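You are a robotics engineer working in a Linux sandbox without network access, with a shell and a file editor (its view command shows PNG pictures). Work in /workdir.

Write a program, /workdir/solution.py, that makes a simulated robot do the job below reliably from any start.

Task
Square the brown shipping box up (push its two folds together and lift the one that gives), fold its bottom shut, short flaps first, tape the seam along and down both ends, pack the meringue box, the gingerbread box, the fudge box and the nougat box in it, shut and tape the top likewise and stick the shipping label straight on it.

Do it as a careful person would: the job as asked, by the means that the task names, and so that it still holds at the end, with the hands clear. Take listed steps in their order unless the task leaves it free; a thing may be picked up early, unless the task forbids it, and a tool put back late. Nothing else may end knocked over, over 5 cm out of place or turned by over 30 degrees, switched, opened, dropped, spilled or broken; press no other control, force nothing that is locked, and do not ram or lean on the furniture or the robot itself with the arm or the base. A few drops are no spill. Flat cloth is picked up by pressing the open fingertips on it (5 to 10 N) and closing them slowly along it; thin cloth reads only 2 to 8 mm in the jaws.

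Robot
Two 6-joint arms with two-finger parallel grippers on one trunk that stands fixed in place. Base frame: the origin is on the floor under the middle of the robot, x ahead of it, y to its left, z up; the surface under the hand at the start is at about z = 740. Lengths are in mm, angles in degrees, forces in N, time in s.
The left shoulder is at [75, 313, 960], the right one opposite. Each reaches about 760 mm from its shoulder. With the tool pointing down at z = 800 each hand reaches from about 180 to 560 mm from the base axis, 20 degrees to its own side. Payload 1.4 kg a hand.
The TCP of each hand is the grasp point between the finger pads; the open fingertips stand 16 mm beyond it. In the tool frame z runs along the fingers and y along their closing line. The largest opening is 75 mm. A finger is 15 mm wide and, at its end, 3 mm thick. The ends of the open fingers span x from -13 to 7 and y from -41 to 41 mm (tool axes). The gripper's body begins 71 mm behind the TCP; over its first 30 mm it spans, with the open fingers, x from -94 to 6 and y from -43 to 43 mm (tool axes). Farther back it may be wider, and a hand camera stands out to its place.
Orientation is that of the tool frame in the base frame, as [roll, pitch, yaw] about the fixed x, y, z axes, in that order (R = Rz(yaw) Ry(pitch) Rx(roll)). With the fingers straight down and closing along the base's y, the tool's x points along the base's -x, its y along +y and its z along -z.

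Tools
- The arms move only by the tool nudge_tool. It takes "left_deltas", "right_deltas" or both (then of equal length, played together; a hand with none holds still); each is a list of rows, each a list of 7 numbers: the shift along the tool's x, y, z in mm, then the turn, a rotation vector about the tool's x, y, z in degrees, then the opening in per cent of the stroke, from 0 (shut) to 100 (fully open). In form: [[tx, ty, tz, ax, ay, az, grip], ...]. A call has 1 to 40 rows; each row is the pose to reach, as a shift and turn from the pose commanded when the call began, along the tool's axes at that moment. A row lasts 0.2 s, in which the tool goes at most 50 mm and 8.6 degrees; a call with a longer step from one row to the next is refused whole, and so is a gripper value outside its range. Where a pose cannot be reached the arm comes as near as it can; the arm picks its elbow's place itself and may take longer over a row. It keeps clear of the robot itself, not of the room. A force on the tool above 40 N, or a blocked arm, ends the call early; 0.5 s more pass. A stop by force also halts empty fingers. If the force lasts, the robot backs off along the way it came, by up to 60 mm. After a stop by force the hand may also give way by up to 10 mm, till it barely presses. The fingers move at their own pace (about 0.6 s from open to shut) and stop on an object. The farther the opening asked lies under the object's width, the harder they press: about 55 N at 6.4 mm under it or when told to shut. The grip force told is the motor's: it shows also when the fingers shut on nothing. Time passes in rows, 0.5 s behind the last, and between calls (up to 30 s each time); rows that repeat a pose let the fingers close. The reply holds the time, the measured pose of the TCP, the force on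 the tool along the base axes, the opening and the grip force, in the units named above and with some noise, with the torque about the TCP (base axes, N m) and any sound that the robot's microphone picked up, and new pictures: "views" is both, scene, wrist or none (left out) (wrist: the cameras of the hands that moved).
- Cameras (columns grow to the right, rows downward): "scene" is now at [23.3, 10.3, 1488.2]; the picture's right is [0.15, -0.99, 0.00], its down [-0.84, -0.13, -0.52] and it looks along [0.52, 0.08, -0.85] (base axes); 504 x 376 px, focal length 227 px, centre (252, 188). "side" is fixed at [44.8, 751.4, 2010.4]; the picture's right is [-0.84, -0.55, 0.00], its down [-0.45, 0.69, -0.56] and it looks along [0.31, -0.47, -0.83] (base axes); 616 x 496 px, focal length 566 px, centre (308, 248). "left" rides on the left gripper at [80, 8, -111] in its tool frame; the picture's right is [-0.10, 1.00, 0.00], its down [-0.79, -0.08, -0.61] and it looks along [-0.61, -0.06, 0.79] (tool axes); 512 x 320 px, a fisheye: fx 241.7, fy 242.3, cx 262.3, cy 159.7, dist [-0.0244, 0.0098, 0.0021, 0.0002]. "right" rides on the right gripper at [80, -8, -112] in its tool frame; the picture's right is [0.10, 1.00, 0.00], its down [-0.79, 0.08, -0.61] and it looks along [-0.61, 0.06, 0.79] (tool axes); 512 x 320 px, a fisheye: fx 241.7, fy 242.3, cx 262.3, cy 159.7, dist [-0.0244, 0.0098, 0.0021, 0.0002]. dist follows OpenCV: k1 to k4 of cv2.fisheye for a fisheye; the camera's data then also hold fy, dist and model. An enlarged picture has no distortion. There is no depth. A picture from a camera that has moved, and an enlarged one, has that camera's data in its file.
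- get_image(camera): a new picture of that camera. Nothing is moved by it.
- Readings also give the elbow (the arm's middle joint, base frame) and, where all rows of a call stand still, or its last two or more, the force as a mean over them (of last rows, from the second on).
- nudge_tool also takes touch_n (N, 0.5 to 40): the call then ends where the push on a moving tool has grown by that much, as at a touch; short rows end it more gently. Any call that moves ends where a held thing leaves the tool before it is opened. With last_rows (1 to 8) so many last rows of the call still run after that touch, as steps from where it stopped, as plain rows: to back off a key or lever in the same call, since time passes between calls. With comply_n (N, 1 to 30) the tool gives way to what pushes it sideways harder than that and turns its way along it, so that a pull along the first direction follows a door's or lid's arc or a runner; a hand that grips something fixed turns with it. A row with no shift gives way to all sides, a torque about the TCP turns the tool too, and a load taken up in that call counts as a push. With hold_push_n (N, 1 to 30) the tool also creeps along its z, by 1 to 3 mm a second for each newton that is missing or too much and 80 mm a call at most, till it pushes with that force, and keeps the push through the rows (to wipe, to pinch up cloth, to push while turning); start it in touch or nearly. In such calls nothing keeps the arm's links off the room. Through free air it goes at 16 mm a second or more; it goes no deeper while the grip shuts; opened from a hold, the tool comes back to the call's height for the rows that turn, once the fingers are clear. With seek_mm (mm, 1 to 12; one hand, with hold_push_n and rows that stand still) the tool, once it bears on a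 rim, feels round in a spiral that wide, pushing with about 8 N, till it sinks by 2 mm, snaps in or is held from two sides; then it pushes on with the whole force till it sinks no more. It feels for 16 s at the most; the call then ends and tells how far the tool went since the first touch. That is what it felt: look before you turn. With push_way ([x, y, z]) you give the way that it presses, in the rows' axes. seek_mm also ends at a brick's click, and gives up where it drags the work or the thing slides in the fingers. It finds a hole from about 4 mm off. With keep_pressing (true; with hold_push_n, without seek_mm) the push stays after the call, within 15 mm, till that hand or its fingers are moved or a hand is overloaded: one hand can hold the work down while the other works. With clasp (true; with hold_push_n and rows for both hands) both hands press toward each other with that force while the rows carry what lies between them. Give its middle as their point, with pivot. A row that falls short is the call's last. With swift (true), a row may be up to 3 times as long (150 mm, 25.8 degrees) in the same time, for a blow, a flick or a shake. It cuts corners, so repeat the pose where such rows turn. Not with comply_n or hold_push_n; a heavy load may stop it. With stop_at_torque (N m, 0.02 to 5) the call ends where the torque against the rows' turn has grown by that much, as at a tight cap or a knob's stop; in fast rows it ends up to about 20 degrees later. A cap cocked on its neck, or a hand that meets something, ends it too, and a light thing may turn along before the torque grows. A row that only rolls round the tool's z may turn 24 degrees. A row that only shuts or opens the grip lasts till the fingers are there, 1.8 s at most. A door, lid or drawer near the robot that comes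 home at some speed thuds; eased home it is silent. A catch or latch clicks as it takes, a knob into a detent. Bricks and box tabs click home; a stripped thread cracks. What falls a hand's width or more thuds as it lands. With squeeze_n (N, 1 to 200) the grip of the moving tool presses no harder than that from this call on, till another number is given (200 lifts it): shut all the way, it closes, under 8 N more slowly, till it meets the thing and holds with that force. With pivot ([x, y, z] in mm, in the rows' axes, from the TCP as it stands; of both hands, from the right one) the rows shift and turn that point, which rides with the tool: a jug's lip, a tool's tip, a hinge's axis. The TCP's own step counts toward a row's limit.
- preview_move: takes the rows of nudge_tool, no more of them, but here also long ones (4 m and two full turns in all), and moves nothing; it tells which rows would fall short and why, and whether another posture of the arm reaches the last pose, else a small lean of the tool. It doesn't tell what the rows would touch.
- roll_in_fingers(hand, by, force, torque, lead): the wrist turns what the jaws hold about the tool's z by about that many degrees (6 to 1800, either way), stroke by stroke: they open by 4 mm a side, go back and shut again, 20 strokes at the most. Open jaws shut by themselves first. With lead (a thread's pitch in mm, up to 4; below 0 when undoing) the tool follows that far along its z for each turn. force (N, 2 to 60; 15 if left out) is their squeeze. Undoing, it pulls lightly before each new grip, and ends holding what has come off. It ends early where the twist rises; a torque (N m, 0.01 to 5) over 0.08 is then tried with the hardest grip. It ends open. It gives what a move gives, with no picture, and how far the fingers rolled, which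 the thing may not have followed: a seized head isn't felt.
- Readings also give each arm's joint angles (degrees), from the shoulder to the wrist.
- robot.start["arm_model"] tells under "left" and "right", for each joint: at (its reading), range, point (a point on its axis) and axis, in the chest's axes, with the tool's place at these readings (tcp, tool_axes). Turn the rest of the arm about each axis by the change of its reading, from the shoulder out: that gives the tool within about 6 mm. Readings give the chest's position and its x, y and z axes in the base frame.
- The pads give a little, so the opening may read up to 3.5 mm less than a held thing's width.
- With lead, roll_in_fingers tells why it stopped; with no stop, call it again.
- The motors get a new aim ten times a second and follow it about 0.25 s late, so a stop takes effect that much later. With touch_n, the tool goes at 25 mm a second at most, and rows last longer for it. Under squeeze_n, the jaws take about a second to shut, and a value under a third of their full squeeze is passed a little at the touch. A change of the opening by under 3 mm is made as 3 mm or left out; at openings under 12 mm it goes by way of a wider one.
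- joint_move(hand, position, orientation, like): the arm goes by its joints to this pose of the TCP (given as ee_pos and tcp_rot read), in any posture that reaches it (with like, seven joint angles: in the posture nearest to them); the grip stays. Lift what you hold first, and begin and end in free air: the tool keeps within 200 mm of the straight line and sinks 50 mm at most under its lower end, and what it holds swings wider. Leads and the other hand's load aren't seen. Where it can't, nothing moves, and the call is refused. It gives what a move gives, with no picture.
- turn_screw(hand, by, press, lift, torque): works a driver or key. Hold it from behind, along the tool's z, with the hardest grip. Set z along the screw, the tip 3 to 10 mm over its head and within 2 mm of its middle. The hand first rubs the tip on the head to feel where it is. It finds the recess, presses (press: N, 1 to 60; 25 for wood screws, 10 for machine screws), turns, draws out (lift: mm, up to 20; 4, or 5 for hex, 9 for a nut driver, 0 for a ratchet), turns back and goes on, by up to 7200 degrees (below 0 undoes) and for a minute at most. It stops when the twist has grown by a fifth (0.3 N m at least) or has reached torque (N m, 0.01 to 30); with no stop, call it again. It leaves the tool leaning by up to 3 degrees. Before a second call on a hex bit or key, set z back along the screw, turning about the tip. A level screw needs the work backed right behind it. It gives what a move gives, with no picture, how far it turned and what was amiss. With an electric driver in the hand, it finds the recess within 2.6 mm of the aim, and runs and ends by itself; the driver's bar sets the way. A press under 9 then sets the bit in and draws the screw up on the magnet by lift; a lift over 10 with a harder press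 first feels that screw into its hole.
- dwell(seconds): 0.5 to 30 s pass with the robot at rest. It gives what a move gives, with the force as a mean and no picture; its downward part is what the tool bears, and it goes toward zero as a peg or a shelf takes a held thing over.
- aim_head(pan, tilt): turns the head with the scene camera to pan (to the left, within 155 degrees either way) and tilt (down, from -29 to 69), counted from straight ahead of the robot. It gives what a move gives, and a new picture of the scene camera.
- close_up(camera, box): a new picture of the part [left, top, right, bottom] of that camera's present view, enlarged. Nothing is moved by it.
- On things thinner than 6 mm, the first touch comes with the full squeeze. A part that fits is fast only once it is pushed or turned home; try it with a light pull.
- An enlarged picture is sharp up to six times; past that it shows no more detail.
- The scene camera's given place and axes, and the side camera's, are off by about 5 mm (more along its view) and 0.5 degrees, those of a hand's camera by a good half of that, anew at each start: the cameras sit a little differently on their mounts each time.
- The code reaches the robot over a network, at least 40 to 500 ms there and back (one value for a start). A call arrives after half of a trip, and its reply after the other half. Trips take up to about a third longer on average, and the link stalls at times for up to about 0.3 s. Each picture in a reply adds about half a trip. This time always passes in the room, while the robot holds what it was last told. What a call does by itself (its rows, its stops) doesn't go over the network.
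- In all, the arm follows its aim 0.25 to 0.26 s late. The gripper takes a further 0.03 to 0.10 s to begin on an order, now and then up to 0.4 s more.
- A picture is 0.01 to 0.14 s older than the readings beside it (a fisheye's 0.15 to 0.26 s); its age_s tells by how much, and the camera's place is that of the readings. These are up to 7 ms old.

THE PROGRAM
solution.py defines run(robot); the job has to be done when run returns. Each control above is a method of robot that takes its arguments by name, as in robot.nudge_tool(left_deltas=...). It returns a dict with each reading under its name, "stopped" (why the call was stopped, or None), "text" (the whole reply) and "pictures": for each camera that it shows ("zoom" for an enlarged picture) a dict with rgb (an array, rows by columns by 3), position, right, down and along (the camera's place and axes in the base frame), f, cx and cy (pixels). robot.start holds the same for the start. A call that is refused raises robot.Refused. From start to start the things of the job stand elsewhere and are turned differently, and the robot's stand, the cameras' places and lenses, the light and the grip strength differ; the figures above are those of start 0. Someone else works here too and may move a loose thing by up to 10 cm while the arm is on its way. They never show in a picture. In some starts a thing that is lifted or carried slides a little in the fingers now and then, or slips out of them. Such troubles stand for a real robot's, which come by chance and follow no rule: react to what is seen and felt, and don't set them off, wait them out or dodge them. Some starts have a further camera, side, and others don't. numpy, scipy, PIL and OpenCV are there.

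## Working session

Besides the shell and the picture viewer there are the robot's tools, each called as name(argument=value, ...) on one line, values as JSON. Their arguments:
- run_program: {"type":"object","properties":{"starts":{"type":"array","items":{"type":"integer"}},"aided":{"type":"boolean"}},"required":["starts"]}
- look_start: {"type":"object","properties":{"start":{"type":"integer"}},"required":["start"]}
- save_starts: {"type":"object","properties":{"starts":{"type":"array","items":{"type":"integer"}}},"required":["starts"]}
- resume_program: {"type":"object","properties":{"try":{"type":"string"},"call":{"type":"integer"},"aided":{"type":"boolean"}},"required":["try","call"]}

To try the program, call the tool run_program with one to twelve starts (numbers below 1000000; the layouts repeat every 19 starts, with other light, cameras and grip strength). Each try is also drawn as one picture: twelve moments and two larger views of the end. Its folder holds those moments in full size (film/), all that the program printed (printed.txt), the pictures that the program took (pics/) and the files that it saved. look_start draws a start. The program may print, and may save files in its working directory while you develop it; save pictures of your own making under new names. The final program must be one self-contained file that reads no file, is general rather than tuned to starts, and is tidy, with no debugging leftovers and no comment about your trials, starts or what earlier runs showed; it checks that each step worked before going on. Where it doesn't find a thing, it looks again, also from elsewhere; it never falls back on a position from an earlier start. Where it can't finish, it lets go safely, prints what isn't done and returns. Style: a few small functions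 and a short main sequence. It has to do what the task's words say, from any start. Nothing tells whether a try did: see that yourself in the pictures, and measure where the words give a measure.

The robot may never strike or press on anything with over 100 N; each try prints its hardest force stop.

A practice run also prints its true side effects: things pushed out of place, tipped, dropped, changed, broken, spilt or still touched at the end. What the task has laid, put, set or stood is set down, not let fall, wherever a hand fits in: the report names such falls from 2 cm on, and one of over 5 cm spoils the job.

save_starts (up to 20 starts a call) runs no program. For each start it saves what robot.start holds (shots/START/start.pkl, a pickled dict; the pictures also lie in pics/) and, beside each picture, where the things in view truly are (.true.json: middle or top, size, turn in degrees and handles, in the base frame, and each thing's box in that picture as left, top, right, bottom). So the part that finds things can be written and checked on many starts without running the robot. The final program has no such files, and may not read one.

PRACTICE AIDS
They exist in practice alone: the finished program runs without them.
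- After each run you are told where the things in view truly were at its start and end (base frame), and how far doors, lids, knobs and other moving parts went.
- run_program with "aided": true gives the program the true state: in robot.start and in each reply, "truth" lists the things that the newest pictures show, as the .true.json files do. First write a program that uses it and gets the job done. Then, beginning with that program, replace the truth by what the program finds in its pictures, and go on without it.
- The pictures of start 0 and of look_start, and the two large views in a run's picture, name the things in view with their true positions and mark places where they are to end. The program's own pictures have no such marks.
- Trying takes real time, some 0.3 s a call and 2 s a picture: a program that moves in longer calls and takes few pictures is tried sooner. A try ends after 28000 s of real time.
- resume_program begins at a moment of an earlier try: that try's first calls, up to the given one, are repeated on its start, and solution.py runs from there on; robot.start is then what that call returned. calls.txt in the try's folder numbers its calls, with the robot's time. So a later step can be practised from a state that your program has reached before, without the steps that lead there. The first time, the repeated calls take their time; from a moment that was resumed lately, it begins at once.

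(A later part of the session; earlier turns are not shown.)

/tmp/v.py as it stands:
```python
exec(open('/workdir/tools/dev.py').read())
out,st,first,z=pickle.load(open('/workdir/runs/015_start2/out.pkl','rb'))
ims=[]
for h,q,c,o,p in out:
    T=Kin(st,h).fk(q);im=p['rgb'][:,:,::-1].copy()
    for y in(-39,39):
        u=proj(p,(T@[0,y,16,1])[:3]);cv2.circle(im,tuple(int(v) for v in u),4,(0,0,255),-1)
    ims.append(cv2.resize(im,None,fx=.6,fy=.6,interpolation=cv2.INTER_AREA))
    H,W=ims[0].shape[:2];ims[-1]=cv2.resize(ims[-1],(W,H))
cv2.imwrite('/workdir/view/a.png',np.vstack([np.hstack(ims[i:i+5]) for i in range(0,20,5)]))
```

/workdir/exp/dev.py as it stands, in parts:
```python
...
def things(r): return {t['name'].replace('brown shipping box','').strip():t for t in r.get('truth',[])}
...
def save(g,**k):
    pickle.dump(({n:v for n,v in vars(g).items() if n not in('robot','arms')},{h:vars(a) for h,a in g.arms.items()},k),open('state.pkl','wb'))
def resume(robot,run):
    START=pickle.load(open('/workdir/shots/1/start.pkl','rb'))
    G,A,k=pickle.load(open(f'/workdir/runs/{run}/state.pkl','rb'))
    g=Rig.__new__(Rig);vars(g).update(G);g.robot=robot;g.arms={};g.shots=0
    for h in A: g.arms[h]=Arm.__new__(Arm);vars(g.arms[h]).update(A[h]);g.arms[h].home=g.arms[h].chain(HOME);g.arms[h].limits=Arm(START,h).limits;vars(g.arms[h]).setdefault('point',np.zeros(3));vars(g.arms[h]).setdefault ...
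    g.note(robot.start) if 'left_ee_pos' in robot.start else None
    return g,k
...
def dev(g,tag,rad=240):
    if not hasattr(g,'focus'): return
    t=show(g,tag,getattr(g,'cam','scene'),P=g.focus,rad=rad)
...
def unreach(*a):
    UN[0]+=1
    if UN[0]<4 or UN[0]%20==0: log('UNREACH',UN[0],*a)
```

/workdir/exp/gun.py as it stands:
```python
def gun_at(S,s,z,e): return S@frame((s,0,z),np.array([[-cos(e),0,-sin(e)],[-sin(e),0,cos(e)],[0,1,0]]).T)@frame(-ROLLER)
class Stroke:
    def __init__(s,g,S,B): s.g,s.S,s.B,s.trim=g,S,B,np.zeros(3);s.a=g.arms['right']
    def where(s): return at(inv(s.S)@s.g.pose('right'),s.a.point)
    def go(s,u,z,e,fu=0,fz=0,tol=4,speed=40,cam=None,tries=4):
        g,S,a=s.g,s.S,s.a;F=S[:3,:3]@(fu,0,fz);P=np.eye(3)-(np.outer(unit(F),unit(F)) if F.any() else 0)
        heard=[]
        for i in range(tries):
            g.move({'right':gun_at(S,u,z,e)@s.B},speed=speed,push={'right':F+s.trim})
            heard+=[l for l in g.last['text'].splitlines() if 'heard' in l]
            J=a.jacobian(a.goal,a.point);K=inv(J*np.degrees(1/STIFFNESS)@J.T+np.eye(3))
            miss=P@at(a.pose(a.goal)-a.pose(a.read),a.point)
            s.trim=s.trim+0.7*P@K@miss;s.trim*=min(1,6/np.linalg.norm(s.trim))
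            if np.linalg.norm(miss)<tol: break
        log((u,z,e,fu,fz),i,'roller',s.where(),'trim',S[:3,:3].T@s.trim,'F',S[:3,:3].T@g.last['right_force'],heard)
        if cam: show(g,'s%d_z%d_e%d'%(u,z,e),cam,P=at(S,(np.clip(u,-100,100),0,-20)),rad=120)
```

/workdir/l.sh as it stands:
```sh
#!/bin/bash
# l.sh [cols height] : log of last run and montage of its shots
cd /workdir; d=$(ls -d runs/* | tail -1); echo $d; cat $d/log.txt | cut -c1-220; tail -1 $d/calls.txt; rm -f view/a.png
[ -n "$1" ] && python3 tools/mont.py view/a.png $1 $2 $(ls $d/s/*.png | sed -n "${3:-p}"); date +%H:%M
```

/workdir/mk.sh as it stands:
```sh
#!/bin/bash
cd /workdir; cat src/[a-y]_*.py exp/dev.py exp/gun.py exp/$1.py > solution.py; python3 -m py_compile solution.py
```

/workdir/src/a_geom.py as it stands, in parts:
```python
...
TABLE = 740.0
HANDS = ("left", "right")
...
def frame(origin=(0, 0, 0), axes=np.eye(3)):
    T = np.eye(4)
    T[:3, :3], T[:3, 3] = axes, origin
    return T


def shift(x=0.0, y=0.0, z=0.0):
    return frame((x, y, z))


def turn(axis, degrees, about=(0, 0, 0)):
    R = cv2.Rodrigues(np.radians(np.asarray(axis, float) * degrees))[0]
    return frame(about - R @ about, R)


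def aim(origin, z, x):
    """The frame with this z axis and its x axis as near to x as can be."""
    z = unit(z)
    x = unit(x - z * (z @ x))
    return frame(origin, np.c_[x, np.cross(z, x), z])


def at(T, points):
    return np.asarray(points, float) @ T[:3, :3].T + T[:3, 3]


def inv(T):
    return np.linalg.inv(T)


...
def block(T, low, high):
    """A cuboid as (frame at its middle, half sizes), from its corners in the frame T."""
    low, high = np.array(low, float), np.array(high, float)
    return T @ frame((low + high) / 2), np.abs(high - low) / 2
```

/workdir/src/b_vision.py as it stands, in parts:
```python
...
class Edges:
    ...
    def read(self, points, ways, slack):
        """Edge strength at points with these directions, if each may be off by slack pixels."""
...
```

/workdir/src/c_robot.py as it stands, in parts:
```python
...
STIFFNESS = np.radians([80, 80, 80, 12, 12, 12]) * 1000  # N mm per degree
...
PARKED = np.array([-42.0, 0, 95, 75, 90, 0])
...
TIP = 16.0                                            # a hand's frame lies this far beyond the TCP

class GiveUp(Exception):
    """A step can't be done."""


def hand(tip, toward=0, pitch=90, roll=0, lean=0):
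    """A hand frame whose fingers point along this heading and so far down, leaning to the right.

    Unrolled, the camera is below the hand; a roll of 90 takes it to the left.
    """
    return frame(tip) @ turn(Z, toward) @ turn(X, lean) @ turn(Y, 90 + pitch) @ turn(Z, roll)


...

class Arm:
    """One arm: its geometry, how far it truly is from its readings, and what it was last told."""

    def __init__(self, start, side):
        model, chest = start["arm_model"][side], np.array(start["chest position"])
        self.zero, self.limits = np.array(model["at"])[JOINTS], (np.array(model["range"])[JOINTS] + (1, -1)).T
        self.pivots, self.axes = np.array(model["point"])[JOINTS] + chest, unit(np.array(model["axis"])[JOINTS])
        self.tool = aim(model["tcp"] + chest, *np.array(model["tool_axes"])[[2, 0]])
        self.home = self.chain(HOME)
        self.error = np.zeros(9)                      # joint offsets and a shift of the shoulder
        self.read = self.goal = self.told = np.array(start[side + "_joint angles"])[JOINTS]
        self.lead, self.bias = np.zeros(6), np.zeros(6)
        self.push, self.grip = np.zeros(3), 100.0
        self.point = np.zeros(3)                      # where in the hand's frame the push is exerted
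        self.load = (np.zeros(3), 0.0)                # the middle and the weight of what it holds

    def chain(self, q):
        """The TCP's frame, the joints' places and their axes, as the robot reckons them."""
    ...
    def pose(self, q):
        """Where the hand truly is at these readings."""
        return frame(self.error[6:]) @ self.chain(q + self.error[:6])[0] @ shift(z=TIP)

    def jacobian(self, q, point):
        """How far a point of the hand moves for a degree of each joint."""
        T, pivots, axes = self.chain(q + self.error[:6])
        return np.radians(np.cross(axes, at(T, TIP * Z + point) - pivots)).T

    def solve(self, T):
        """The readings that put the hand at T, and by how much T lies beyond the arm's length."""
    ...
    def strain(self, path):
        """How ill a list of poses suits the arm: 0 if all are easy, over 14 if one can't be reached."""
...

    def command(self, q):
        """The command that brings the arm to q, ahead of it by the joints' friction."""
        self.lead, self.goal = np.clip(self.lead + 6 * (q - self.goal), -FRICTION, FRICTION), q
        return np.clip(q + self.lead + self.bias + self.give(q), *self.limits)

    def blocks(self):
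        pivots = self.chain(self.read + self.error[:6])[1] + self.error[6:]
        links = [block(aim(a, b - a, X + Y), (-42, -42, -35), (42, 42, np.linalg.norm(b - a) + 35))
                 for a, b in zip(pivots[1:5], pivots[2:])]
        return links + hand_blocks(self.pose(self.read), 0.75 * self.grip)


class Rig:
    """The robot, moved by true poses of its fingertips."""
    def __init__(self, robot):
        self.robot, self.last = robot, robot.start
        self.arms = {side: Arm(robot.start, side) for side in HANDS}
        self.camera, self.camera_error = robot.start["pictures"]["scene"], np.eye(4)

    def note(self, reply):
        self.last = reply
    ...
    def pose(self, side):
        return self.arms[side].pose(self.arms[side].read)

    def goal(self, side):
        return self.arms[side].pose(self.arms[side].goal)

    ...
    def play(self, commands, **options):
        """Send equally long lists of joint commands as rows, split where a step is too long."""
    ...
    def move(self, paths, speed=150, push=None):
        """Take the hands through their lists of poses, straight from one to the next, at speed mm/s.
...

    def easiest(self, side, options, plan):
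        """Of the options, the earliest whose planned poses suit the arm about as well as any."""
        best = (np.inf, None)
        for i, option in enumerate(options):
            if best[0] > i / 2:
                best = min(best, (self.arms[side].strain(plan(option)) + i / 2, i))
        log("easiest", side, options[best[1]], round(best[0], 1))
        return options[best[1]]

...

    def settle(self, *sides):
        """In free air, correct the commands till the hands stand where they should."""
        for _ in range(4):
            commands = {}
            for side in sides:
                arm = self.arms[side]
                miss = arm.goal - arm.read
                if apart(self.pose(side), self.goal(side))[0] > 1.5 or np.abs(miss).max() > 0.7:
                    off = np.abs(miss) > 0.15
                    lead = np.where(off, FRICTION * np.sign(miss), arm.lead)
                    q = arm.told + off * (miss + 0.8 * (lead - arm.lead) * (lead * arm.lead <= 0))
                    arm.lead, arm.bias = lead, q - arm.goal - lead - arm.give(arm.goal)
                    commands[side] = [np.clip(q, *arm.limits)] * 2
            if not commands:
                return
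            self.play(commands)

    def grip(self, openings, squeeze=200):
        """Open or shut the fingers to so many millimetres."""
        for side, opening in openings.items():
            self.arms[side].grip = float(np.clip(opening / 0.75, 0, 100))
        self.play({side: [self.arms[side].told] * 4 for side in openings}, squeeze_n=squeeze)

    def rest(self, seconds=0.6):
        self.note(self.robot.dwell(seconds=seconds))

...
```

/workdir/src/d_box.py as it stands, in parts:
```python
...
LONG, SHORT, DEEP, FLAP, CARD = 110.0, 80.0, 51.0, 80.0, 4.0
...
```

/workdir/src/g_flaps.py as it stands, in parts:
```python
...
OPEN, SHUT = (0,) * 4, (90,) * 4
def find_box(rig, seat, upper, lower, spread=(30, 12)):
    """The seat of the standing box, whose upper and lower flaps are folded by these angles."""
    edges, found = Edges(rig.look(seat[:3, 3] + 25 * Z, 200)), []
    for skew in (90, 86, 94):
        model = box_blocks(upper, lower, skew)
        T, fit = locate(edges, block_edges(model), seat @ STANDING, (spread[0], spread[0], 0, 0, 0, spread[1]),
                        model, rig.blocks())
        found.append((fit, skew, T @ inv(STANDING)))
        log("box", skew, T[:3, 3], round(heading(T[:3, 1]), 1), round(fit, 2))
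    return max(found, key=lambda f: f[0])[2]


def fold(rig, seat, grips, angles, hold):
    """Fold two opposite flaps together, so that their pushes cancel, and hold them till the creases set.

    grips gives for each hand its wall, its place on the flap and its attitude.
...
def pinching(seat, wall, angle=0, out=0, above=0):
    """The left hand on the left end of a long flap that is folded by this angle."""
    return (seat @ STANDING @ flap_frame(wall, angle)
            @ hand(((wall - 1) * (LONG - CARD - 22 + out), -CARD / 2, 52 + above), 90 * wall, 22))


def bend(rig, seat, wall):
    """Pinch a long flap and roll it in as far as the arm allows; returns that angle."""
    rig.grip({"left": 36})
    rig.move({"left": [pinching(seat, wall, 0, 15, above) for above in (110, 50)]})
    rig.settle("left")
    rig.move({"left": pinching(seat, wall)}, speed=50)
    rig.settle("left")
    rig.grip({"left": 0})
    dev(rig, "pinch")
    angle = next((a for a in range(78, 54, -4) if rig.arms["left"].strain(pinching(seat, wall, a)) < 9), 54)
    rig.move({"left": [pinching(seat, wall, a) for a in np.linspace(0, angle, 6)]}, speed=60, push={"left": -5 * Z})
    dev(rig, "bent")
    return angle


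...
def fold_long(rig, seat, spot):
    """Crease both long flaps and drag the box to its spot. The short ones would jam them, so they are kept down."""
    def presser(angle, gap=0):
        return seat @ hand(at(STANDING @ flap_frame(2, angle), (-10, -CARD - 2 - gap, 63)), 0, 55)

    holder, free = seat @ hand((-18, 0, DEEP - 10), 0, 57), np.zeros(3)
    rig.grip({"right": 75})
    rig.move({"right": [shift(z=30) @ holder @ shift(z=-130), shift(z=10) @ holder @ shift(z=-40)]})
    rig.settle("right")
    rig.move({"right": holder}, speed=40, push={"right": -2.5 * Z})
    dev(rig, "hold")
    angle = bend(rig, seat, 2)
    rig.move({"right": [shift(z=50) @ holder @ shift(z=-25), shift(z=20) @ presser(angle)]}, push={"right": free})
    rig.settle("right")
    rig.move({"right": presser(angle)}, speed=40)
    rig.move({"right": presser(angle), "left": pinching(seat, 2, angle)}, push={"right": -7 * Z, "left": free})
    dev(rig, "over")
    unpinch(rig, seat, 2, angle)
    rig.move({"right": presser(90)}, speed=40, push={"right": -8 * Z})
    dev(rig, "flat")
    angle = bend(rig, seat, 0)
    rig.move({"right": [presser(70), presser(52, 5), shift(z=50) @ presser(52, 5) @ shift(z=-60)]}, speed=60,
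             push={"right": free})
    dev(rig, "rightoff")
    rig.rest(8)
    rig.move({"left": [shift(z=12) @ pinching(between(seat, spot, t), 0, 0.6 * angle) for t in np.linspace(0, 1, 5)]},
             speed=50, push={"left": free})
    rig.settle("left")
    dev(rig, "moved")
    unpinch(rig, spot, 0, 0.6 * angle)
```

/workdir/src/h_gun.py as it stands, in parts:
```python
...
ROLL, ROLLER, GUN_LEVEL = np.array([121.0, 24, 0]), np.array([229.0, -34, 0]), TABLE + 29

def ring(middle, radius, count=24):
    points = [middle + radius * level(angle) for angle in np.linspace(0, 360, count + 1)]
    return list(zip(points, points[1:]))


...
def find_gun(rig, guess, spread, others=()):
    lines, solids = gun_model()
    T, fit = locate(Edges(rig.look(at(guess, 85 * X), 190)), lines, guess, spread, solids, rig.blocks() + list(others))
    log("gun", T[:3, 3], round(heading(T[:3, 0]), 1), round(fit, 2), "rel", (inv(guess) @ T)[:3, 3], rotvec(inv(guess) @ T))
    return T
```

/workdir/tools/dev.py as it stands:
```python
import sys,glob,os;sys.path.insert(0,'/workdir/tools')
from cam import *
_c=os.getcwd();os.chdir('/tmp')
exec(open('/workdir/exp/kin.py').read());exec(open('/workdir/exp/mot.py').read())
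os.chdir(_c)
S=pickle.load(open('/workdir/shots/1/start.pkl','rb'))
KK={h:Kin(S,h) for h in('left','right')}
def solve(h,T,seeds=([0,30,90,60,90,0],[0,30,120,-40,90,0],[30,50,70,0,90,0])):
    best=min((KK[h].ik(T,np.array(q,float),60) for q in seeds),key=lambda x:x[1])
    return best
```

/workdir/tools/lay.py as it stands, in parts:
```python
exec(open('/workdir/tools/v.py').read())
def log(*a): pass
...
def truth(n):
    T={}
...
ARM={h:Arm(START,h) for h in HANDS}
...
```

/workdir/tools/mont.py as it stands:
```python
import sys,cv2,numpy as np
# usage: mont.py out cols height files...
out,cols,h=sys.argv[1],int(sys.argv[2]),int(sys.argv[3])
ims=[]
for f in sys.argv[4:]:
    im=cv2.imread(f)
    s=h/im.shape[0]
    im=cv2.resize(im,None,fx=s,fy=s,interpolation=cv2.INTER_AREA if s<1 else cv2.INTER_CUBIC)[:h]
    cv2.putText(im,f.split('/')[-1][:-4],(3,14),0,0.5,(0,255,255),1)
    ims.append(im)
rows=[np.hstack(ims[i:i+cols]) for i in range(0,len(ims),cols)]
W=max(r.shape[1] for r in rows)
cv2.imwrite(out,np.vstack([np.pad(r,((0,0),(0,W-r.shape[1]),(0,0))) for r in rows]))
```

resume_program(try="048_start1", call=214, aided=true)

```text
start 1: the program ran to its end; ended at 543 s after 66 calls; force stops 0; side effects: none; picture: runs/069_start1/film.png
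truly, at the start (base frame, mm): meringue box middle [409.0, 337.0, 761.0], turned -169.0 degrees; brown shipping box inside top [433.0, 180.0, 823.0], turned -90.0 degrees; gingerbread box middle [401.0, 509.0, 757.0], turned -46.0 degrees; fudge box middle [491.0, -370.0, 755.0], turned 93.0 degrees; nougat box middle [379.0, -408.0, 754.0], turned 130.0 degrees; shipping label middle [583.0, 400.0, 815.0], turned -90.0 degrees; short toadstool stem middle [448.0, -570.0, 777.0], turned -90.0 degrees; tall toadstool stem middle [498.0, -620.0, 788.0], turned -90.0 degrees; chocolate fir middle [548.0, -570.0, 795.0], turned -90.0 degrees; red tape gun middle [486.0, -204.0, 769.0], turned -2.0 degrees; short toadstool stem middle [448.0, -670.0, 777.0], turned -90.0 degrees; chocolate fir middle [548.0, -620.0, 795.0], turned -90.0 degrees; cake pillar middle [598.0, -570.0, 801.0], turned -90.0 degrees; drying block middle [523.0, -645.0, 754.0], turned -90.0 degrees; chocolate fir middle [548.0, -670.0, 795.0], turned -90.0 degrees; cake pillar middle [598.0, -620.0, 801.0], turned -90.0 degrees
truly, at the end (base frame, mm): brown shipping box middle [424.0, -12.0, 871.0], turned -69.0 degrees; meringue box middle [409.0, 338.0, 761.0], turned -168.0 degrees; brown shipping box inside top [500.0, 17.0, 916.0], turned -69.0 degrees; gingerbread box middle [401.0, 509.0, 757.0], turned -46.0 degrees; fudge box middle [491.0, -370.0, 755.0], turned 93.0 degrees; nougat box middle [379.0, -408.0, 754.0], turned 130.0 degrees; shipping label middle [583.0, 400.0, 815.0], turned -90.0 degrees; short toadstool stem middle [448.0, -570.0, 777.0], turned -90.0 degrees; short toadstool stem middle [448.0, -670.0, 777.0], turned -90.0 degrees; tall toadstool stem middle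 [498.0, -620.0, 788.0], turned -90.0 degrees; chocolate fir middle [548.0, -570.0, 795.0], turned -90.0 degrees; chocolate fir middle [548.0, -620.0, 795.0], turned -90.0 degrees; drying block middle [523.0, -645.0, 754.0], turned -90.0 degrees; chocolate fir middle [548.0, -670.0, 795.0], turned -90.0 degrees; cake pillar middle [598.0, -570.0, 801.0], turned -90.0 degrees; brown shipping box left wall middle [460.0, 119.0, 871.0], turned to 88.1 degrees (shut 90.0, open 0.0)
truly, parts that move: brown shipping box front bottom flap turns from 90 (shut) to 0 (open) degrees: 16.7 at the start, 16.7 to 90.3 on the way, 53 at the end; brown shipping box left bottom flap turns from 90 (shut) to 0 (open) degrees: 80.8 at the start, 80.8 to 90 on the way, 88.7 at the end; brown shipping box right bottom flap turns from 90 (shut) to 0 (open) degrees: 80.9 at the start, 80.9 to 90 on the way, 86 at the end; brown shipping box back bottom flap turns from 90 (shut) to 0 (open) degrees: 0.4 at the start, 0.4 to 0.4 on the way, 0.4 at the end; brown shipping box left wall turns from 90 (shut) to 0 (open) degrees: 89.9 at the start, 88.1 to 89.9 on the way, 88.1 at the end; brown shipping box right wall turns from 90 (shut) to 0 (open) degrees: 89.9 at the start, 88.1 to 89.9 on the way, 88.1 at the end; brown shipping box back wall turns from 90 (shut) to 0 (open) degrees: 90.1 at the start, 90.1 to 91.9 on the way, 91.9 at the end; brown shipping box front top flap turns from 90 (shut) to 0 (open) degrees: -5.1 at the start, -6.6 to 11.7 on the way, 0.6 at the end
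```

```bash
cd /workdir; ./l.sh 5 260 '3,12p' | cut -c1-170
```

```text
runs/069_start1
STOP stopped in row 2 (right hand): the arm was blocked (hand on something outside); the commanded pose is now the measured one []
hold | bw=90 fbf=24 ftf=-5 lbf=83 lw=90 rbf=83 rw=90 | in [533.0, 29.0, 914.0] -70.0 | box [455.0, 1.0, 871.0] 91 | tips [252.6 471.9 998.7] [480.6  13.5 994.6]
pinch | bw=90 fbf=74 ftf=6 lbf=89 lw=90 rbf=89 rw=90 | in [510.0, 21.0, 916.0] -70.0 | box [434.0, -7.0, 871.0] 90 | tips [517.  109.1 976.5] [474.1  11.  937. ]
bent | bw=91 fbf=90 ftf=12 lbf=90 lw=89 rbf=90 rw=89 | in [500.0, 16.0, 915.0] -70.0 | box [424.0, -11.0, 870.0] 90 | tips [469.7 103.3 921.6] [462.1   5.7 921.7]
over | bw=91 fbf=86 ftf=2 lbf=90 lw=89 rbf=89 rw=89 | in [500.0, 14.0, 916.0] -71.0 | box [422.0, -14.0, 871.0] 90 | tips [469.4 100.7 932.1] [480.4  -2.7 928.7]
out | bw=92 fbf=89 ftf=2 lbf=90 lw=88 rbf=90 rw=88 | in [497.0, 16.0, 916.0] -68.0 | box [421.0, -15.0, 871.0] 90 | tips [ 466.1  127.5 1036.9] [476.   -6.  923.5]
flat | bw=92 fbf=90 lbf=90 lw=88 rbf=90 rw=88 | in [501.0, 17.0, 916.0] -68.0 | box [425.0, -13.0, 871.0] 90 | tips [ 462.   126.9 1031.6] [479.1  -4.8 922.2]
pinch | bw=92 fbf=90 lbf=90 lw=88 rbf=90 rw=88 | in [501.0, 17.0, 916.0] -68.0 | box [425.0, -13.0, 871.0] 90 | tips [359.1  56.4 971.8] [479.8  -4.3 922.1]
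bent | bw=92 fbf=90 lbf=90 lw=88 rbf=90 rw=88 | in [501.0, 17.0, 916.0] -68.0 | box [425.0, -13.0, 871.0] 90 | tips [413.9  68.3 925.9] [479.8  -4.2 922.6]
UNREACH 1 right 3 [ 36.7  51.4  19.5  78.7 101.1  12.2]
UNREACH 2 right 7 [ 36.9  53.   13.7  82.9 101.2  12.3]
UNREACH 3 right 11 [ 37.   51.8  13.7  84.1 101.3  12.4]
rightoff | btf=9 bw=92 fbf=82 lbf=90 lw=88 rbf=89 | in [500.0, 17.0, 916.0] -68.0 | box [424.0, -13.0, 871.0] 90 | tips [411.5  67.8 931.2] [ 464.8  -10.7 1078. ]
moved | bw=92 fbf=53 lbf=89 lw=88 rbf=86 rw=88 | in [500.0, 17.0, 916.0] -69.0 | box [424.0, -12.0, 871.0] 90 | tips [384.9  36.7 973. ] [ 459.5  -12.7 1061.4]
out | bw=92 fbf=53 lbf=89 lw=88 rbf=86 rw=88 | in [500.0, 17.0, 916.0] -69.0 | box [424.0, -12.0, 871.0] 90 | tips [ 350.3   49.2 1055.9] [ 459.3  -12.9 1061.7]
end | lw=88 | in [500.0, 17.0, 916.0] -69.0 | box [424.0, -12.0, 871.0] 90 | tips [ 260.6  466.7 1000.7] [ 248.5 -498.4 1006.4]
box 90 [496.9  55.8 871. ] 40.7 0.15
box 86 [504.5  46.1 871. ] 37.9 0.16
box 94 [496.6  59.8 871. ] 40.0 0.15
280 543.1 s close_up
11:05
```

View /workdir/view/a.png

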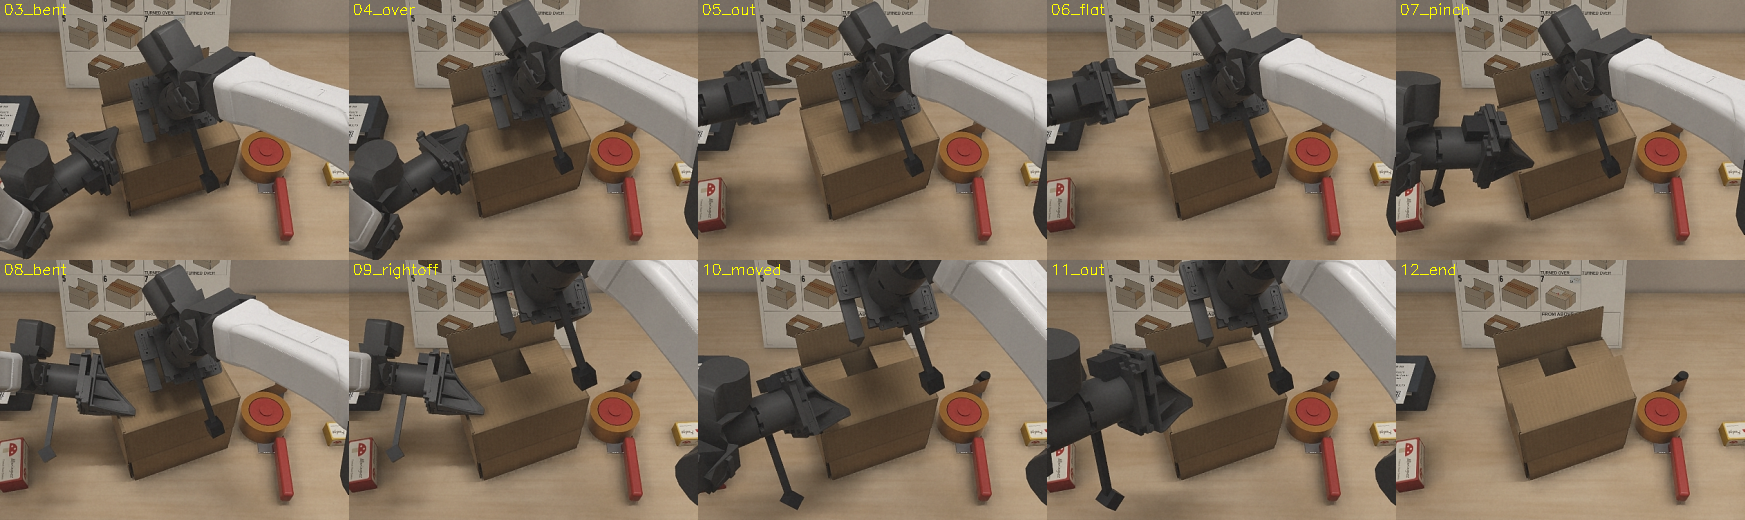

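```bash
cd /workdir; python3 - <<'E'
s=open('src/c_robot.py').read()
s=s.replace('''class Arm:
    """One arm''','''def hand_balls(opening):
    """Balls (x, y, z, radius) that cover a hand."""
    finger = np.array([(0, 1, -4, 5), (-6, 3, -20, 9), (0, 5, -38, 7), (-31, 5, -39, 8), (-45, 8, -55, 10),
                       (-4, 12, -72, 11), (-85, 10, -82, 14)]) + (0, opening / 2, 0, 0)
    side = np.vstack([finger, (-80, 30, -105, 18), (-45, 30, -105, 18), (-10, 30, -105, 18)])
    return np.vstack([side, side * (1, -1, 1, 1), (-45, 0, -140, 40), (25, 0, -150, 10), (50, 0, -145, 10),
                      (88, 0, -130, 26)])


def carried(T, balls):
    return np.c_[at(T, balls[:, :3]), balls[:, 3]]


def clearance(balls, blocks):
    """The least gap between balls and blocks; below 0 where they overlap."""
    gaps = [np.inf]
    for T, half in blocks:
        d = np.abs((balls[:, :3] - T[:3, 3]) @ T[:3, :3]) - half
        gaps.append((np.linalg.norm(np.maximum(d, 0), axis=1) + np.minimum(d.max(1), 0) - balls[:, 3]).min())
    return min(gaps)


class Arm:
    """One arm''')
s=s.replace('''        self.load = (np.zeros(3), 0.0)                # the middle and the weight of what it holds
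''','''        self.load = (np.zeros(3), 0.0)                # the middle and the weight of what it holds
        self.held = np.zeros((0, 4))                  # balls that cover what it holds
''')
s=s.replace('''    def blocks(self):
        pivots = self.chain(self.read''','''    def balls(self, q):
        T, pivots, _ = self.chain(q + self.error[:6])
        links = np.vstack([np.linspace(pivots[1:3], pivots[2:4], 7).reshape(-1, 3), pivots[4:]])
        own = carried(T @ shift(z=TIP), np.vstack([hand_balls(0.75 * self.grip), self.held]))
        return carried(frame(self.error[6:]), np.vstack([np.c_[links, np.full(len(links), 44)], own]))

    def blocks(self):
        pivots = self.chain(self.read''')
s=s.replace('''        self.camera, self.camera_error = robot.start["pictures"]["scene"], np.eye(4)
''','''        self.camera, self.camera_error = robot.start["pictures"]["scene"], np.eye(4)
        self.things = {}                              # blocks round what stands on the table, by name
''')
s=s.replace('''    def settle(self, *sides):''','''    def route(self, side, end):
        """Joint angles on the way to end that keep clear of the things, the other arm and the trunk."""
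        arm, other = self.arms[side], self.arms[OTHER[side]]
        blocks, others = ROOM + list(self.things.values()), other.balls(other.goal)

        def gap(q):
            balls = arm.balls(q)
            to_other = np.linalg.norm(balls[:, None, :3] - others[:, :3], axis=2) - balls[:, 3:] - others[:, 3]
            return min(clearance(balls, blocks), to_other.min() - 10, (balls[13:, 0] - balls[13:, 3]).min() - 95)

        def steps(vias):
            stops = [arm.goal, *vias, end]
            return np.vstack([np.linspace(a, b, int(np.abs(b - a).max() / 5) + 2)[1:] for a, b in zip(stops, stops[1:])])

        def cost(vias):
            path = steps(vias)
            gone = np.cumsum(np.abs(np.diff(path, axis=0, prepend=[arm.goal]))[:, :4].max(1))
            wanted = np.minimum(30, np.minimum(first + gone, last + gone[-1] - gone)) - 3
            return sum(max(want - gap(q), 0) for want, q in zip(wanted, path)), len(path)

        first, last, random = gap(arm.goal), gap(end), np.random.default_rng(0)
        line, best = np.linspace(arm.goal, end, 6)[[1, 4]], ((np.inf, 0), None)
        for i in range(150):
            vias = line - 9 * i * np.array([0, 1, 0, -0.5, 0, 0]) if i < 5 else best[1] + random.normal(0, 7, (2, 6))
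            vias = np.clip(vias, *arm.limits)
            best = min(best, (cost(vias), vias), key=lambda b: b[0][0] + b[0][1] / 4)
            if best[0][0] < 4:
                break
        if i > 5: log("route", side, i, best[0], first, last)
        return steps(best[1])

    def travel(self, targets):
        """Take each hand in turn through free air to a pose, or to joint angles."""
        for side, target in targets.items():
            arm = self.arms[side]
            if np.ndim(target) == 2 and arm.strain(target) > 13: unreach(side, "travel", *arm.solve(target))
            end = np.clip(arm.solve(target)[0] if np.ndim(target) == 2 else target, *arm.limits)
            arm.push = np.zeros(3)
            self.play({side: [arm.command(q) for q in self.route(side, end)]})

    def park(self, *sides):
        self.travel(dict.fromkeys(sides or HANDS, PARKED))

    def settle(self, *sides):''')
s=s.replace('''

class GiveUp''','''
OTHER = {"left": "right", "right": "left"}
ROOM = [block(np.eye(4), (100, -900, 0), (1000, 900, TABLE + 75)),   # what lies on the table, and the easel behind
        block(shift(630, 0, TABLE) @ turn(Y, 30), (0, -450, 0), (300, 450, 300))]


class GiveUp''').replace("TCP\n\nOTHER","TCP\nOTHER")
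open('src/c_robot.py','w').write(s)
s=open('exp/dev.py').read()
s=s.replace("vars(g.arms[h]).setdefault('load',(np.zeros(3),0.))","vars(g.arms[h]).setdefault('load',(np.zeros(3),0.));vars(g.arms[h]).setdefault('held',np.zeros((0,4)))\n    vars(g).setdefault('things',{})")
open('exp/dev.py','w').write(s)
s=open('src/g_flaps.py').read()
s=s.replace('''    rig.move({"right": [shift(z=30) @ holder @ shift(z=-130), shift(z=10) @ holder @ shift(z=-40)]})
''','''    rig.travel({"right": shift(z=25) @ holder @ shift(z=-100)})
    rig.move({"right": shift(z=10) @ holder @ shift(z=-40)})
''')
s=s.replace('''    rig.move({"left": [pinching(seat, wall, 0, 15, above) for above in (110, 50)]})
''','''    rig.travel({"left": pinching(seat, wall, 0, 15, 55)})
''')
s=s.replace('''shift(z=50) @ presser(52, 5) @ shift(z=-60)]''','''presser(52, 5) @ shift(z=-80)]''')
s=s.replace('''    return max(found, key=lambda f: f[0])[2]
''','''    return max(found, key=lambda f: f[0])[2]


def box_room(seat, above=FLAP):
    return block(seat, (-SHORT - CARD, -LONG - CARD, -DEEP - FLAP), (SHORT + CARD, LONG + CARD, DEEP + above))
''')
open('src/g_flaps.py','w').write(s)
E
cat tools/v.py | head -12
cat > /tmp/p1.py <<'E'
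exec(open('/workdir/tools/lay.py').read())
import time
def log(*a): print(*a)
g=Rig.__new__(Rig);g.arms=ARM
for y,yaw in ((0,19),(25,50),(-110,50)):
  seat=shift(470,y,871)@turn(Z,yaw);g.things={'box':box_room(seat)}
  holder = seat @ hand((-18, 0, DEEP - 10), 0, 57)
  for a in ARM.values(): a.goal=PARKED
  for h,T in (('right',shift(z=25) @ holder @ shift(z=-100)),('left',pinching(seat,2,0,15,55)),('left',pinching(seat,0,0,15,55)),('left',None),('right',None)):
    t=time.time();e=ARM[h].solve(T)[0] if T is not None else PARKED
    p=g.route(h,e);ARM[h].goal=e
    print(h,len(p),round(time.time()-t,2),[round(clearance(ARM[h].balls(q),[g.things['box']])) for q in p][::2])
E
python3 /tmp/p1.py
```

```text
import glob,pickle,sys,time,json,os
for f in sorted(glob.glob('/workdir/src/[a-y]_*.py')): exec(compile(open(f).read(),f,'exec'))
np.set_printoptions(precision=1,suppress=True,linewidth=200)
def loadpic(f):
    p=json.load(open(f[:-4]+'.json'));p={k:(np.array(v) if isinstance(v,list) else v) for k,v in p.items()};p['rgb']=cv2.imread(f)[:,:,::-1].copy();return p
def draw(p,lines,T=np.eye(4),blocks=(),im=None,k=1,col=(0,255,0)):
    if im is None: im=cv2.resize(p['rgb'][:,:,::-1],None,fx=k,fy=k,interpolation=cv2.INTER_CUBIC)
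    P,_=dotted(lines,4);P=at(T,P);P=P[~hidden(p,P,[(T@B,h) for B,h in blocks])]
    for u in (project(p,P)+.5)*k-.5:
        if 0<=u[0]<im.shape[1]-1 and 0<=u[1]<im.shape[0]-1: im[int(u[1]+.5),int(u[0]+.5)]=col
    return im
def sheet(ims,cols,f='/workdir/view/a.png'):
right 19 0.02 [315, 284, 248, 206, 161, 114, 76, 67, 42, 17]
left 13 0.01 [318, 303, 242, 172, 101, 42, 24]
left 9 0.0 [27, 31, 32, 29, 24]
left 15 0.01 [30, 56, 91, 140, 198, 258, 312, 319]
right 19 0.01 [30, 54, 67, 93, 137, 183, 227, 268, 299, 331]
right 18 0.01 [369, 333, 289, 233, 176, 122, 73, 35, 17]
left 16 0.01 [293, 257, 215, 171, 124, 83, 52, 30]
left 10 0.01 [37, 63, 62, 62, 43]
left 19 0.01 [29, 39, 49, 63, 97, 144, 192, 238, 274, 311]
right 18 0.01 [17, 35, 73, 122, 176, 233, 289, 333, 369]
right 13 0.01 [265, 221, 166, 116, 66, 27, 17]
left 19 0.01 [415, 383, 345, 299, 246, 187, 127, 76, 37, 24]
left 9 0.01 [50, 76, 76, 60, 24]
left 23 0.02 [30, 42, 56, 66, 118, 176, 232, 281, 328, 366, 399, 417]
right 13 0.01 [17, 42, 92, 141, 193, 243, 283]
```

```bash
cd /workdir; cat > exp/e33.py <<'E'
def run(robot):
    g,k=resume(robot,'048_start1');g.focus=np.array([465,0,930.]);g.cam='scene'
    spot=shift(480,25,871)@turn(Z,55);g.things['box']=box_room(k['seat'])
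    fold_long(g,k['seat'],spot);g.things['box']=box_room(spot,60)
    g.park();dev(g,'end')
    seat=find_box(g,spot,(45,88,53,88),OPEN);save(g,seat=seat)
E
./mk.sh e33
```

```text
(no output)
```

resume_program(try="048_start1", call=214, aided=true)

```text
start 1: the program ran to its end; ended at 534 s after 57 calls; force stops 0; side effects: none; picture: runs/070_start1/film.png
truly, at the start (base frame, mm): meringue box middle [409.0, 337.0, 761.0], turned -169.0 degrees; brown shipping box inside top [433.0, 180.0, 823.0], turned -90.0 degrees; gingerbread box middle [401.0, 509.0, 757.0], turned -46.0 degrees; fudge box middle [491.0, -370.0, 755.0], turned 93.0 degrees; nougat box middle [379.0, -408.0, 754.0], turned 130.0 degrees; shipping label middle [583.0, 400.0, 815.0], turned -90.0 degrees; short toadstool stem middle [448.0, -570.0, 777.0], turned -90.0 degrees; tall toadstool stem middle [498.0, -620.0, 788.0], turned -90.0 degrees; chocolate fir middle [548.0, -570.0, 795.0], turned -90.0 degrees; red tape gun middle [486.0, -204.0, 769.0], turned -2.0 degrees; short toadstool stem middle [448.0, -670.0, 777.0], turned -90.0 degrees; chocolate fir middle [548.0, -620.0, 795.0], turned -90.0 degrees; cake pillar middle [598.0, -570.0, 801.0], turned -90.0 degrees; drying block middle [523.0, -645.0, 754.0], turned -90.0 degrees; chocolate fir middle [548.0, -670.0, 795.0], turned -90.0 degrees; cake pillar middle [598.0, -620.0, 801.0], turned -90.0 degrees
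truly, at the end (base frame, mm): brown shipping box middle [439.0, -46.0, 871.0], turned -36.0 degrees; meringue box middle [409.0, 338.0, 761.0], turned -168.0 degrees; brown shipping box inside top [487.0, 20.0, 916.0], turned -36.0 degrees; gingerbread box middle [401.0, 509.0, 757.0], turned -46.0 degrees; fudge box middle [491.0, -370.0, 755.0], turned 93.0 degrees; nougat box middle [379.0, -408.0, 754.0], turned 130.0 degrees; shipping label middle [583.0, 400.0, 815.0], turned -90.0 degrees; short toadstool stem middle [448.0, -570.0, 777.0], turned -90.0 degrees; short toadstool stem middle [448.0, -670.0, 777.0], turned -90.0 degrees; tall toadstool stem middle [498.0, -620.0, 788.0], turned -90.0 degrees; chocolate fir middle [548.0, -570.0, 795.0], turned -90.0 degrees; chocolate fir middle [548.0, -620.0, 795.0], turned -90.0 degrees; drying block middle [523.0, -645.0, 754.0], turned -90.0 degrees; chocolate fir middle [548.0, -670.0, 795.0], turned -90.0 degrees; cake pillar middle [598.0, -570.0, 801.0], turned -90.0 degrees; cake pillar middle [598.0, -620.0, 801.0], turned -90.0 degrees
truly, parts that move: brown shipping box front bottom flap turns from 90 (shut) to 0 (open) degrees: 0.5 at the start, -1.5 to 72.5 on the way, 41.9 at the end; brown shipping box left bottom flap turns from 90 (shut) to 0 (open) degrees: 80.8 at the start, 80.7 to 90 on the way, 87.1 at the end; brown shipping box right bottom flap turns from 90 (shut) to 0 (open) degrees: 80.9 at the start, 80.7 to 90 on the way, 87.5 at the end; brown shipping box back bottom flap turns from 90 (shut) to 0 (open) degrees: 0.4 at the start, -0.2 to 90.3 on the way, 52.3 at the end; brown shipping box left wall turns from 90 (shut) to 0 (open) degrees: 89.9 at the start, 89.2 to 90.7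 on the way, 89.6 at the end; brown shipping box right wall turns from 90 (shut) to 0 (open) degrees: 89.9 at the start, 89.2 to 90.7 on the way, 89.6 at the end; brown shipping box back wall turns from 90 (shut) to 0 (open) degrees: 90.1 at the start, 89.3 to 90.8 on the way, 90.4 at the end; brown shipping box front top flap turns from 90 (shut) to 0 (open) degrees: 0.9 at the start, -2.5 to 2.1 on the way, 1.1 at the end
```

```bash
cd /workdir; ./l.sh 5 260 '3,12p' | cut -c1-170
```

```text
runs/070_start1
hold | bw=90 fbf=4 lbf=84 lw=90 rbf=85 rw=90 | in [478.0, 7.0, 916.0] -70.0 | box [401.0, -21.0, 871.0] 90 | tips [252.4 472.1 998.7] [449.1   0.1 926.5]
pinch | bw=90 fbf=5 lbf=83 lw=90 rbf=85 rw=90 | in [479.0, 7.0, 916.0] -70.0 | box [402.0, -21.0, 871.0] 90 | tips [515.7 109.8 975. ] [453.3   0.9 926.2]
bent | bbf=78 bw=90 fbf=5 ftf=-2 lbf=89 lw=90 rbf=89 rw=90 | in [481.0, 8.0, 916.0] -70.0 | box [404.0, -20.0, 871.0] 90 | tips [465.5  94.4 930.8] [456.    2.1 927.5]
over | bbf=79 btf=3 bw=90 lbf=89 lw=90 rbf=89 rw=90 | in [480.0, 7.0, 916.0] -70.0 | box [403.0, -20.0, 871.0] 90 | tips [464.6  94.6 932.6] [488.7  -0.3 937.3]
out | bbf=81 bw=91 ftf=1 lbf=89 lw=89 rbf=89 rw=89 | in [477.0, 6.0, 916.0] -70.0 | box [400.0, -22.0, 871.0] 90 | tips [ 462.7  126.3 1038.8] [487.7  -0.1 934.8]
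flat | bbf=90 btf=1 bw=91 ftf=2 lbf=90 lw=89 rbf=90 rw=89 | in [476.0, 6.0, 916.0] -70.0 | box [399.0, -22.0, 871.0] 90 | tips [ 462.6  126.2 1038.6] [484.5  -2.2 922.5]
pinch | bbf=90 btf=1 bw=90 ftf=1 lbf=90 lw=90 rbf=90 rw=90 | in [478.0, 5.0, 916.0] -71.0 | box [400.0, -21.0, 871.0] 90 | tips [360.7  55.2 973.7] [486.5  -1.4 922.7]
bent | bbf=90 bw=89 fbf=72 lbf=90 lw=91 rbf=90 rw=91 | in [476.0, 2.0, 916.0] -72.0 | box [399.0, -24.0, 871.0] 90 | tips [407.8  70.6 935.2] [488.5  -0.7 922.3]
rightoff | bbf=81 bw=89 fbf=72 ftf=2 lbf=89 lw=91 rbf=89 rw=91 | in [477.0, 2.0, 916.0] -71.0 | box [399.0, -24.0, 871.0] 90 | tips [408.2  70.4 935.2] [ 464.    -7.9 102
moved | bbf=52 bw=90 fbf=40 ftf=1 lbf=87 lw=90 rbf=88 rw=90 | in [493.0, 28.0, 921.0] -35.0 | box [444.0, -41.0, 882.0] 94 | tips [385.   36.5 972.7] [ 462.3   -7.3 1030.
out | bbf=52 bw=90 fbf=42 ftf=1 lbf=87 lw=90 rbf=88 rw=90 | in [487.0, 20.0, 916.0] -36.0 | box [439.0, -46.0, 871.0] 90 | tips [ 350.2   45.4 1060.8] [ 461.8   -6.4 1031
end |  | in [487.0, 20.0, 916.0] -36.0 | box [439.0, -46.0, 871.0] 90 | tips [ 253.6  471.8 1002.9] [ 250.2 -498.2 1001.8]
box 90 [474.9  15.8 871. ] 53.7 0.51
box 86 [475.4  14.8 871. ] 54.2 0.45
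box 94 [475.1  16.1 871. ] 52.0 0.41
271 533.2 s close_up
11:09
```

View /workdir/view/a.png

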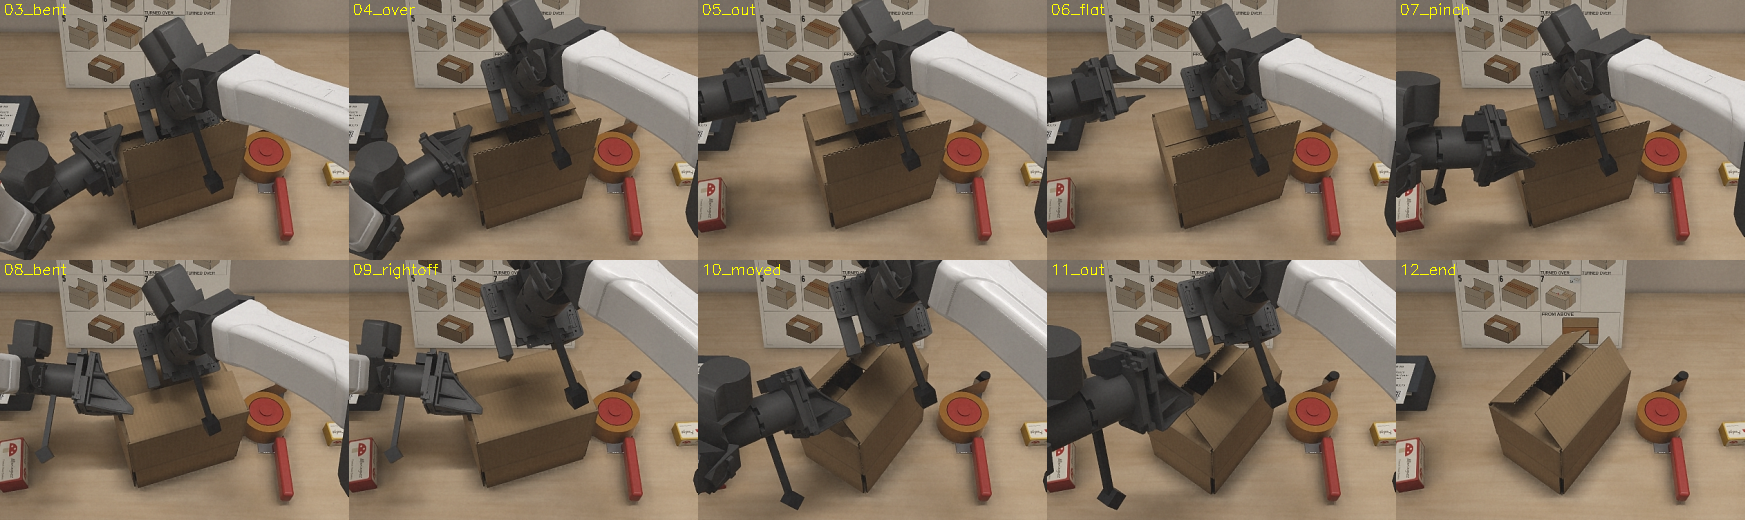

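```bash
cd /workdir
python3 - <<'E'
s=open('src/c_robot.py').read()
s=s.replace('''        self.push, self.grip = np.zeros(3), 100.0
''','''        self.push, self.trim, self.grip = np.zeros(3), np.zeros(3), 100.0
''')
s=s.replace('''    def command(self, q):''','''    def catch_up(self, force, most):
        """Trim the push, up to most, by what the tip lags behind its goal across the force; returns that lag."""
        J = self.jacobian(self.goal, self.point)
        across = np.eye(3) - np.outer(force, force) / (force @ force + 1e-9)
        lag = across @ at(self.pose(self.goal) - self.pose(self.read), self.point)
        self.trim = across @ (self.trim + 0.7 * np.linalg.solve(J * np.degrees(1 / STIFFNESS) @ J.T + np.eye(3), lag))
        self.trim *= min(1, most / (np.linalg.norm(self.trim) + 1e-9))
        return np.linalg.norm(lag)

    def command(self, q):''')
s=s.replace('''    def easiest(self''','''    def reach(self, poses, forces=None, most=6, within=3, speed=40):
        """Move to poses, pushing up to most newtons harder till the tips are within so many mm of them.

        forces gives for a hand the force with which it bears on the work: that way the work stops it.
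        """
        forces = {side: np.array((forces or {}).get(side, FREE), float) for side in poses}
        for _ in range(4):
            self.move(poses, speed, {side: forces[side] + self.arms[side].trim for side in poses})
            if max([self.arms[side].catch_up(forces[side], most) for side in poses]) < within:
                return True
        return False

    def ease(self, paths, speed=60):
        """Move, and stop pushing."""
        for side in paths:
            self.arms[side].trim = FREE
        self.move(paths, speed, dict.fromkeys(paths, FREE))

    def easiest(self''')
s=s.replace("            arm.push = np.zeros(3)\n            self.play({side: [arm.command(q) for q in self.route","            arm.push = arm.trim = FREE\n            self.play({side: [arm.command(q) for q in self.route")
s=s.replace('OTHER = {','FREE = np.zeros(3)\nOTHER = {')
open('src/c_robot.py','w').write(s)
s=open('exp/dev.py').read()
s=s.replace("vars(g.arms[h]).setdefault('held',np.zeros((0,4)))","vars(g.arms[h]).setdefault('held',np.zeros((0,4)));vars(g.arms[h]).setdefault('trim',np.zeros(3))")
open('exp/dev.py','w').write(s)
s=open('src/g_flaps.py').read()
s=s.replace('''seat @ hand((-18, 0, DEEP - 10), 0, 57), np.zeros(3)''','''seat @ hand((-22, 0, DEEP - 4), 0, 60), np.zeros(3)''')
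s=s.replace('''    rig.move({"right": holder}, speed=40, push={"right": -2.5 * Z})
''','''    rig.reach({"right": holder})
''')
s=s.replace('''    rig.move({"right": [shift(z=50) @ holder @ shift(z=-25), shift(z=20) @ presser(angle)]}, push={"right": free})''','''    rig.ease({"right": [shift(z=45) @ holder @ shift(z=-25), shift(z=20) @ presser(angle)]}, 120)''')
open('src/g_flaps.py','w').write(s)
s=open('src/h_gun.py').read()
s=s.replace('''

def ring(''','''
GUN_BALLS = np.array([(-48, 0, 0, 22), (-10, 0, 0, 22), (30, 0, 0, 22), (*ROLL, 60), (185, -10, 0, 36), (*ROLLER, 28)])
CARRY, WIELD = hand((38, 0, -10), 0, 72), hand((45, 0, -10), 0, 88, 180)   # the right hand's grasps
VISE = turn(X, 180) @ hand((0, 0, -10), 0, 90, 180)                         # the left hand's, from the other side
SWAP = aim((330, 0, 1130), -Y, X)                                           # where the grasp is changed


def ring(''')
s+='''

def bear_gun(arm, grasp):
    T = inv(grasp)
    arm.load, arm.point, arm.held = (at(T, (100, 8, 0)), 5.3), at(T, ROLLER), carried(T, GUN_BALLS)


def empty(arm):
    arm.load, arm.point, arm.held = (FREE, 0.0), FREE, np.zeros((0, 4))


def hand_over(rig, giver, held, grasp):
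    """Let the other hand take the gun in the air; returns its grasp."""
    taker, gun = OTHER[giver], rig.pose(giver) @ inv(held)
    rig.grip({taker: 52})
    rig.travel({taker: gun @ grasp @ shift(z=-65)})
    rig.settle(taker)
    rig.move({taker: gun @ grasp}, speed=50)
    rig.settle(taker)
    dev(rig, "by")
    rig.grip({taker: 0})
    dev(rig, "both")
    log(inv(grasp) @ held @ inv(rig.pose(giver)) @ rig.pose(taker) @ (0, 0, 0, 1))
    empty(rig.arms[giver])
    bear_gun(rig.arms[taker], grasp)
    rig.ease({side: rig.goal(side) for side in HANDS})
    rig.grip({giver: 52})
    rig.move({giver: rig.goal(giver) @ shift(z=-65)}, speed=80)
    rig.settle(taker)
    dev(rig, "passed")
    return grasp


def regrasp(rig, held, grasp):
    """Change the right hand's grasp of the gun, with the left hand for a vise."""
    rig.travel({"right": SWAP @ held})
    rig.settle("right")
    grasp = hand_over(rig, "left", hand_over(rig, "right", held, VISE), grasp)
    rig.park("left")
    return grasp


def take_gun(rig, gun):
    rig.grip({"right": 50})
    rig.travel({"right": shift(z=110) @ gun @ CARRY})
    rig.move({"right": shift(z=45) @ gun @ CARRY})
    rig.settle("right")
    rig.move({"right": gun @ CARRY}, speed=50)
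    rig.settle("right")
    rig.grip({"right": 0})
    bear_gun(rig.arms["right"], CARRY)
    rig.ease({"right": [shift(z=20) @ gun @ CARRY, shift(-15, 0, 120) @ gun @ CARRY]})
    dev(rig, "lifted")
'''
open('src/h_gun.py','w').write(s)
E
cat > exp/e34.py <<'E'
def run(robot):
    g,k=resume(robot,'070_start1');g.focus=np.array([440,-220,850.]);g.cam='scene';g.watch='red tape gun'
    seat=k['seat']
    G=find_gun(g,shift(385,-220,GUN_LEVEL),(30,30,0,0,0,15))
    take_gun(g,G);g.focus=np.array([400,0,1130.])
    B=regrasp(g,CARRY,WIELD)
    g.rest();dev(g,'wield')
    T=find_gun(g,g.pose('right')@inv(B),(8,8,8,5,8,5))
    g.travel({'right':turn(X,-45,SWAP[:3,3])@SWAP@B});g.rest();dev(g,'tilted')
    T=find_gun(g,g.pose('right')@inv(B),(8,8,8,5,8,5))
    save(g,seat=seat,B=B,home=G)
E
./mk.sh e34
```

```text
(no output)
```

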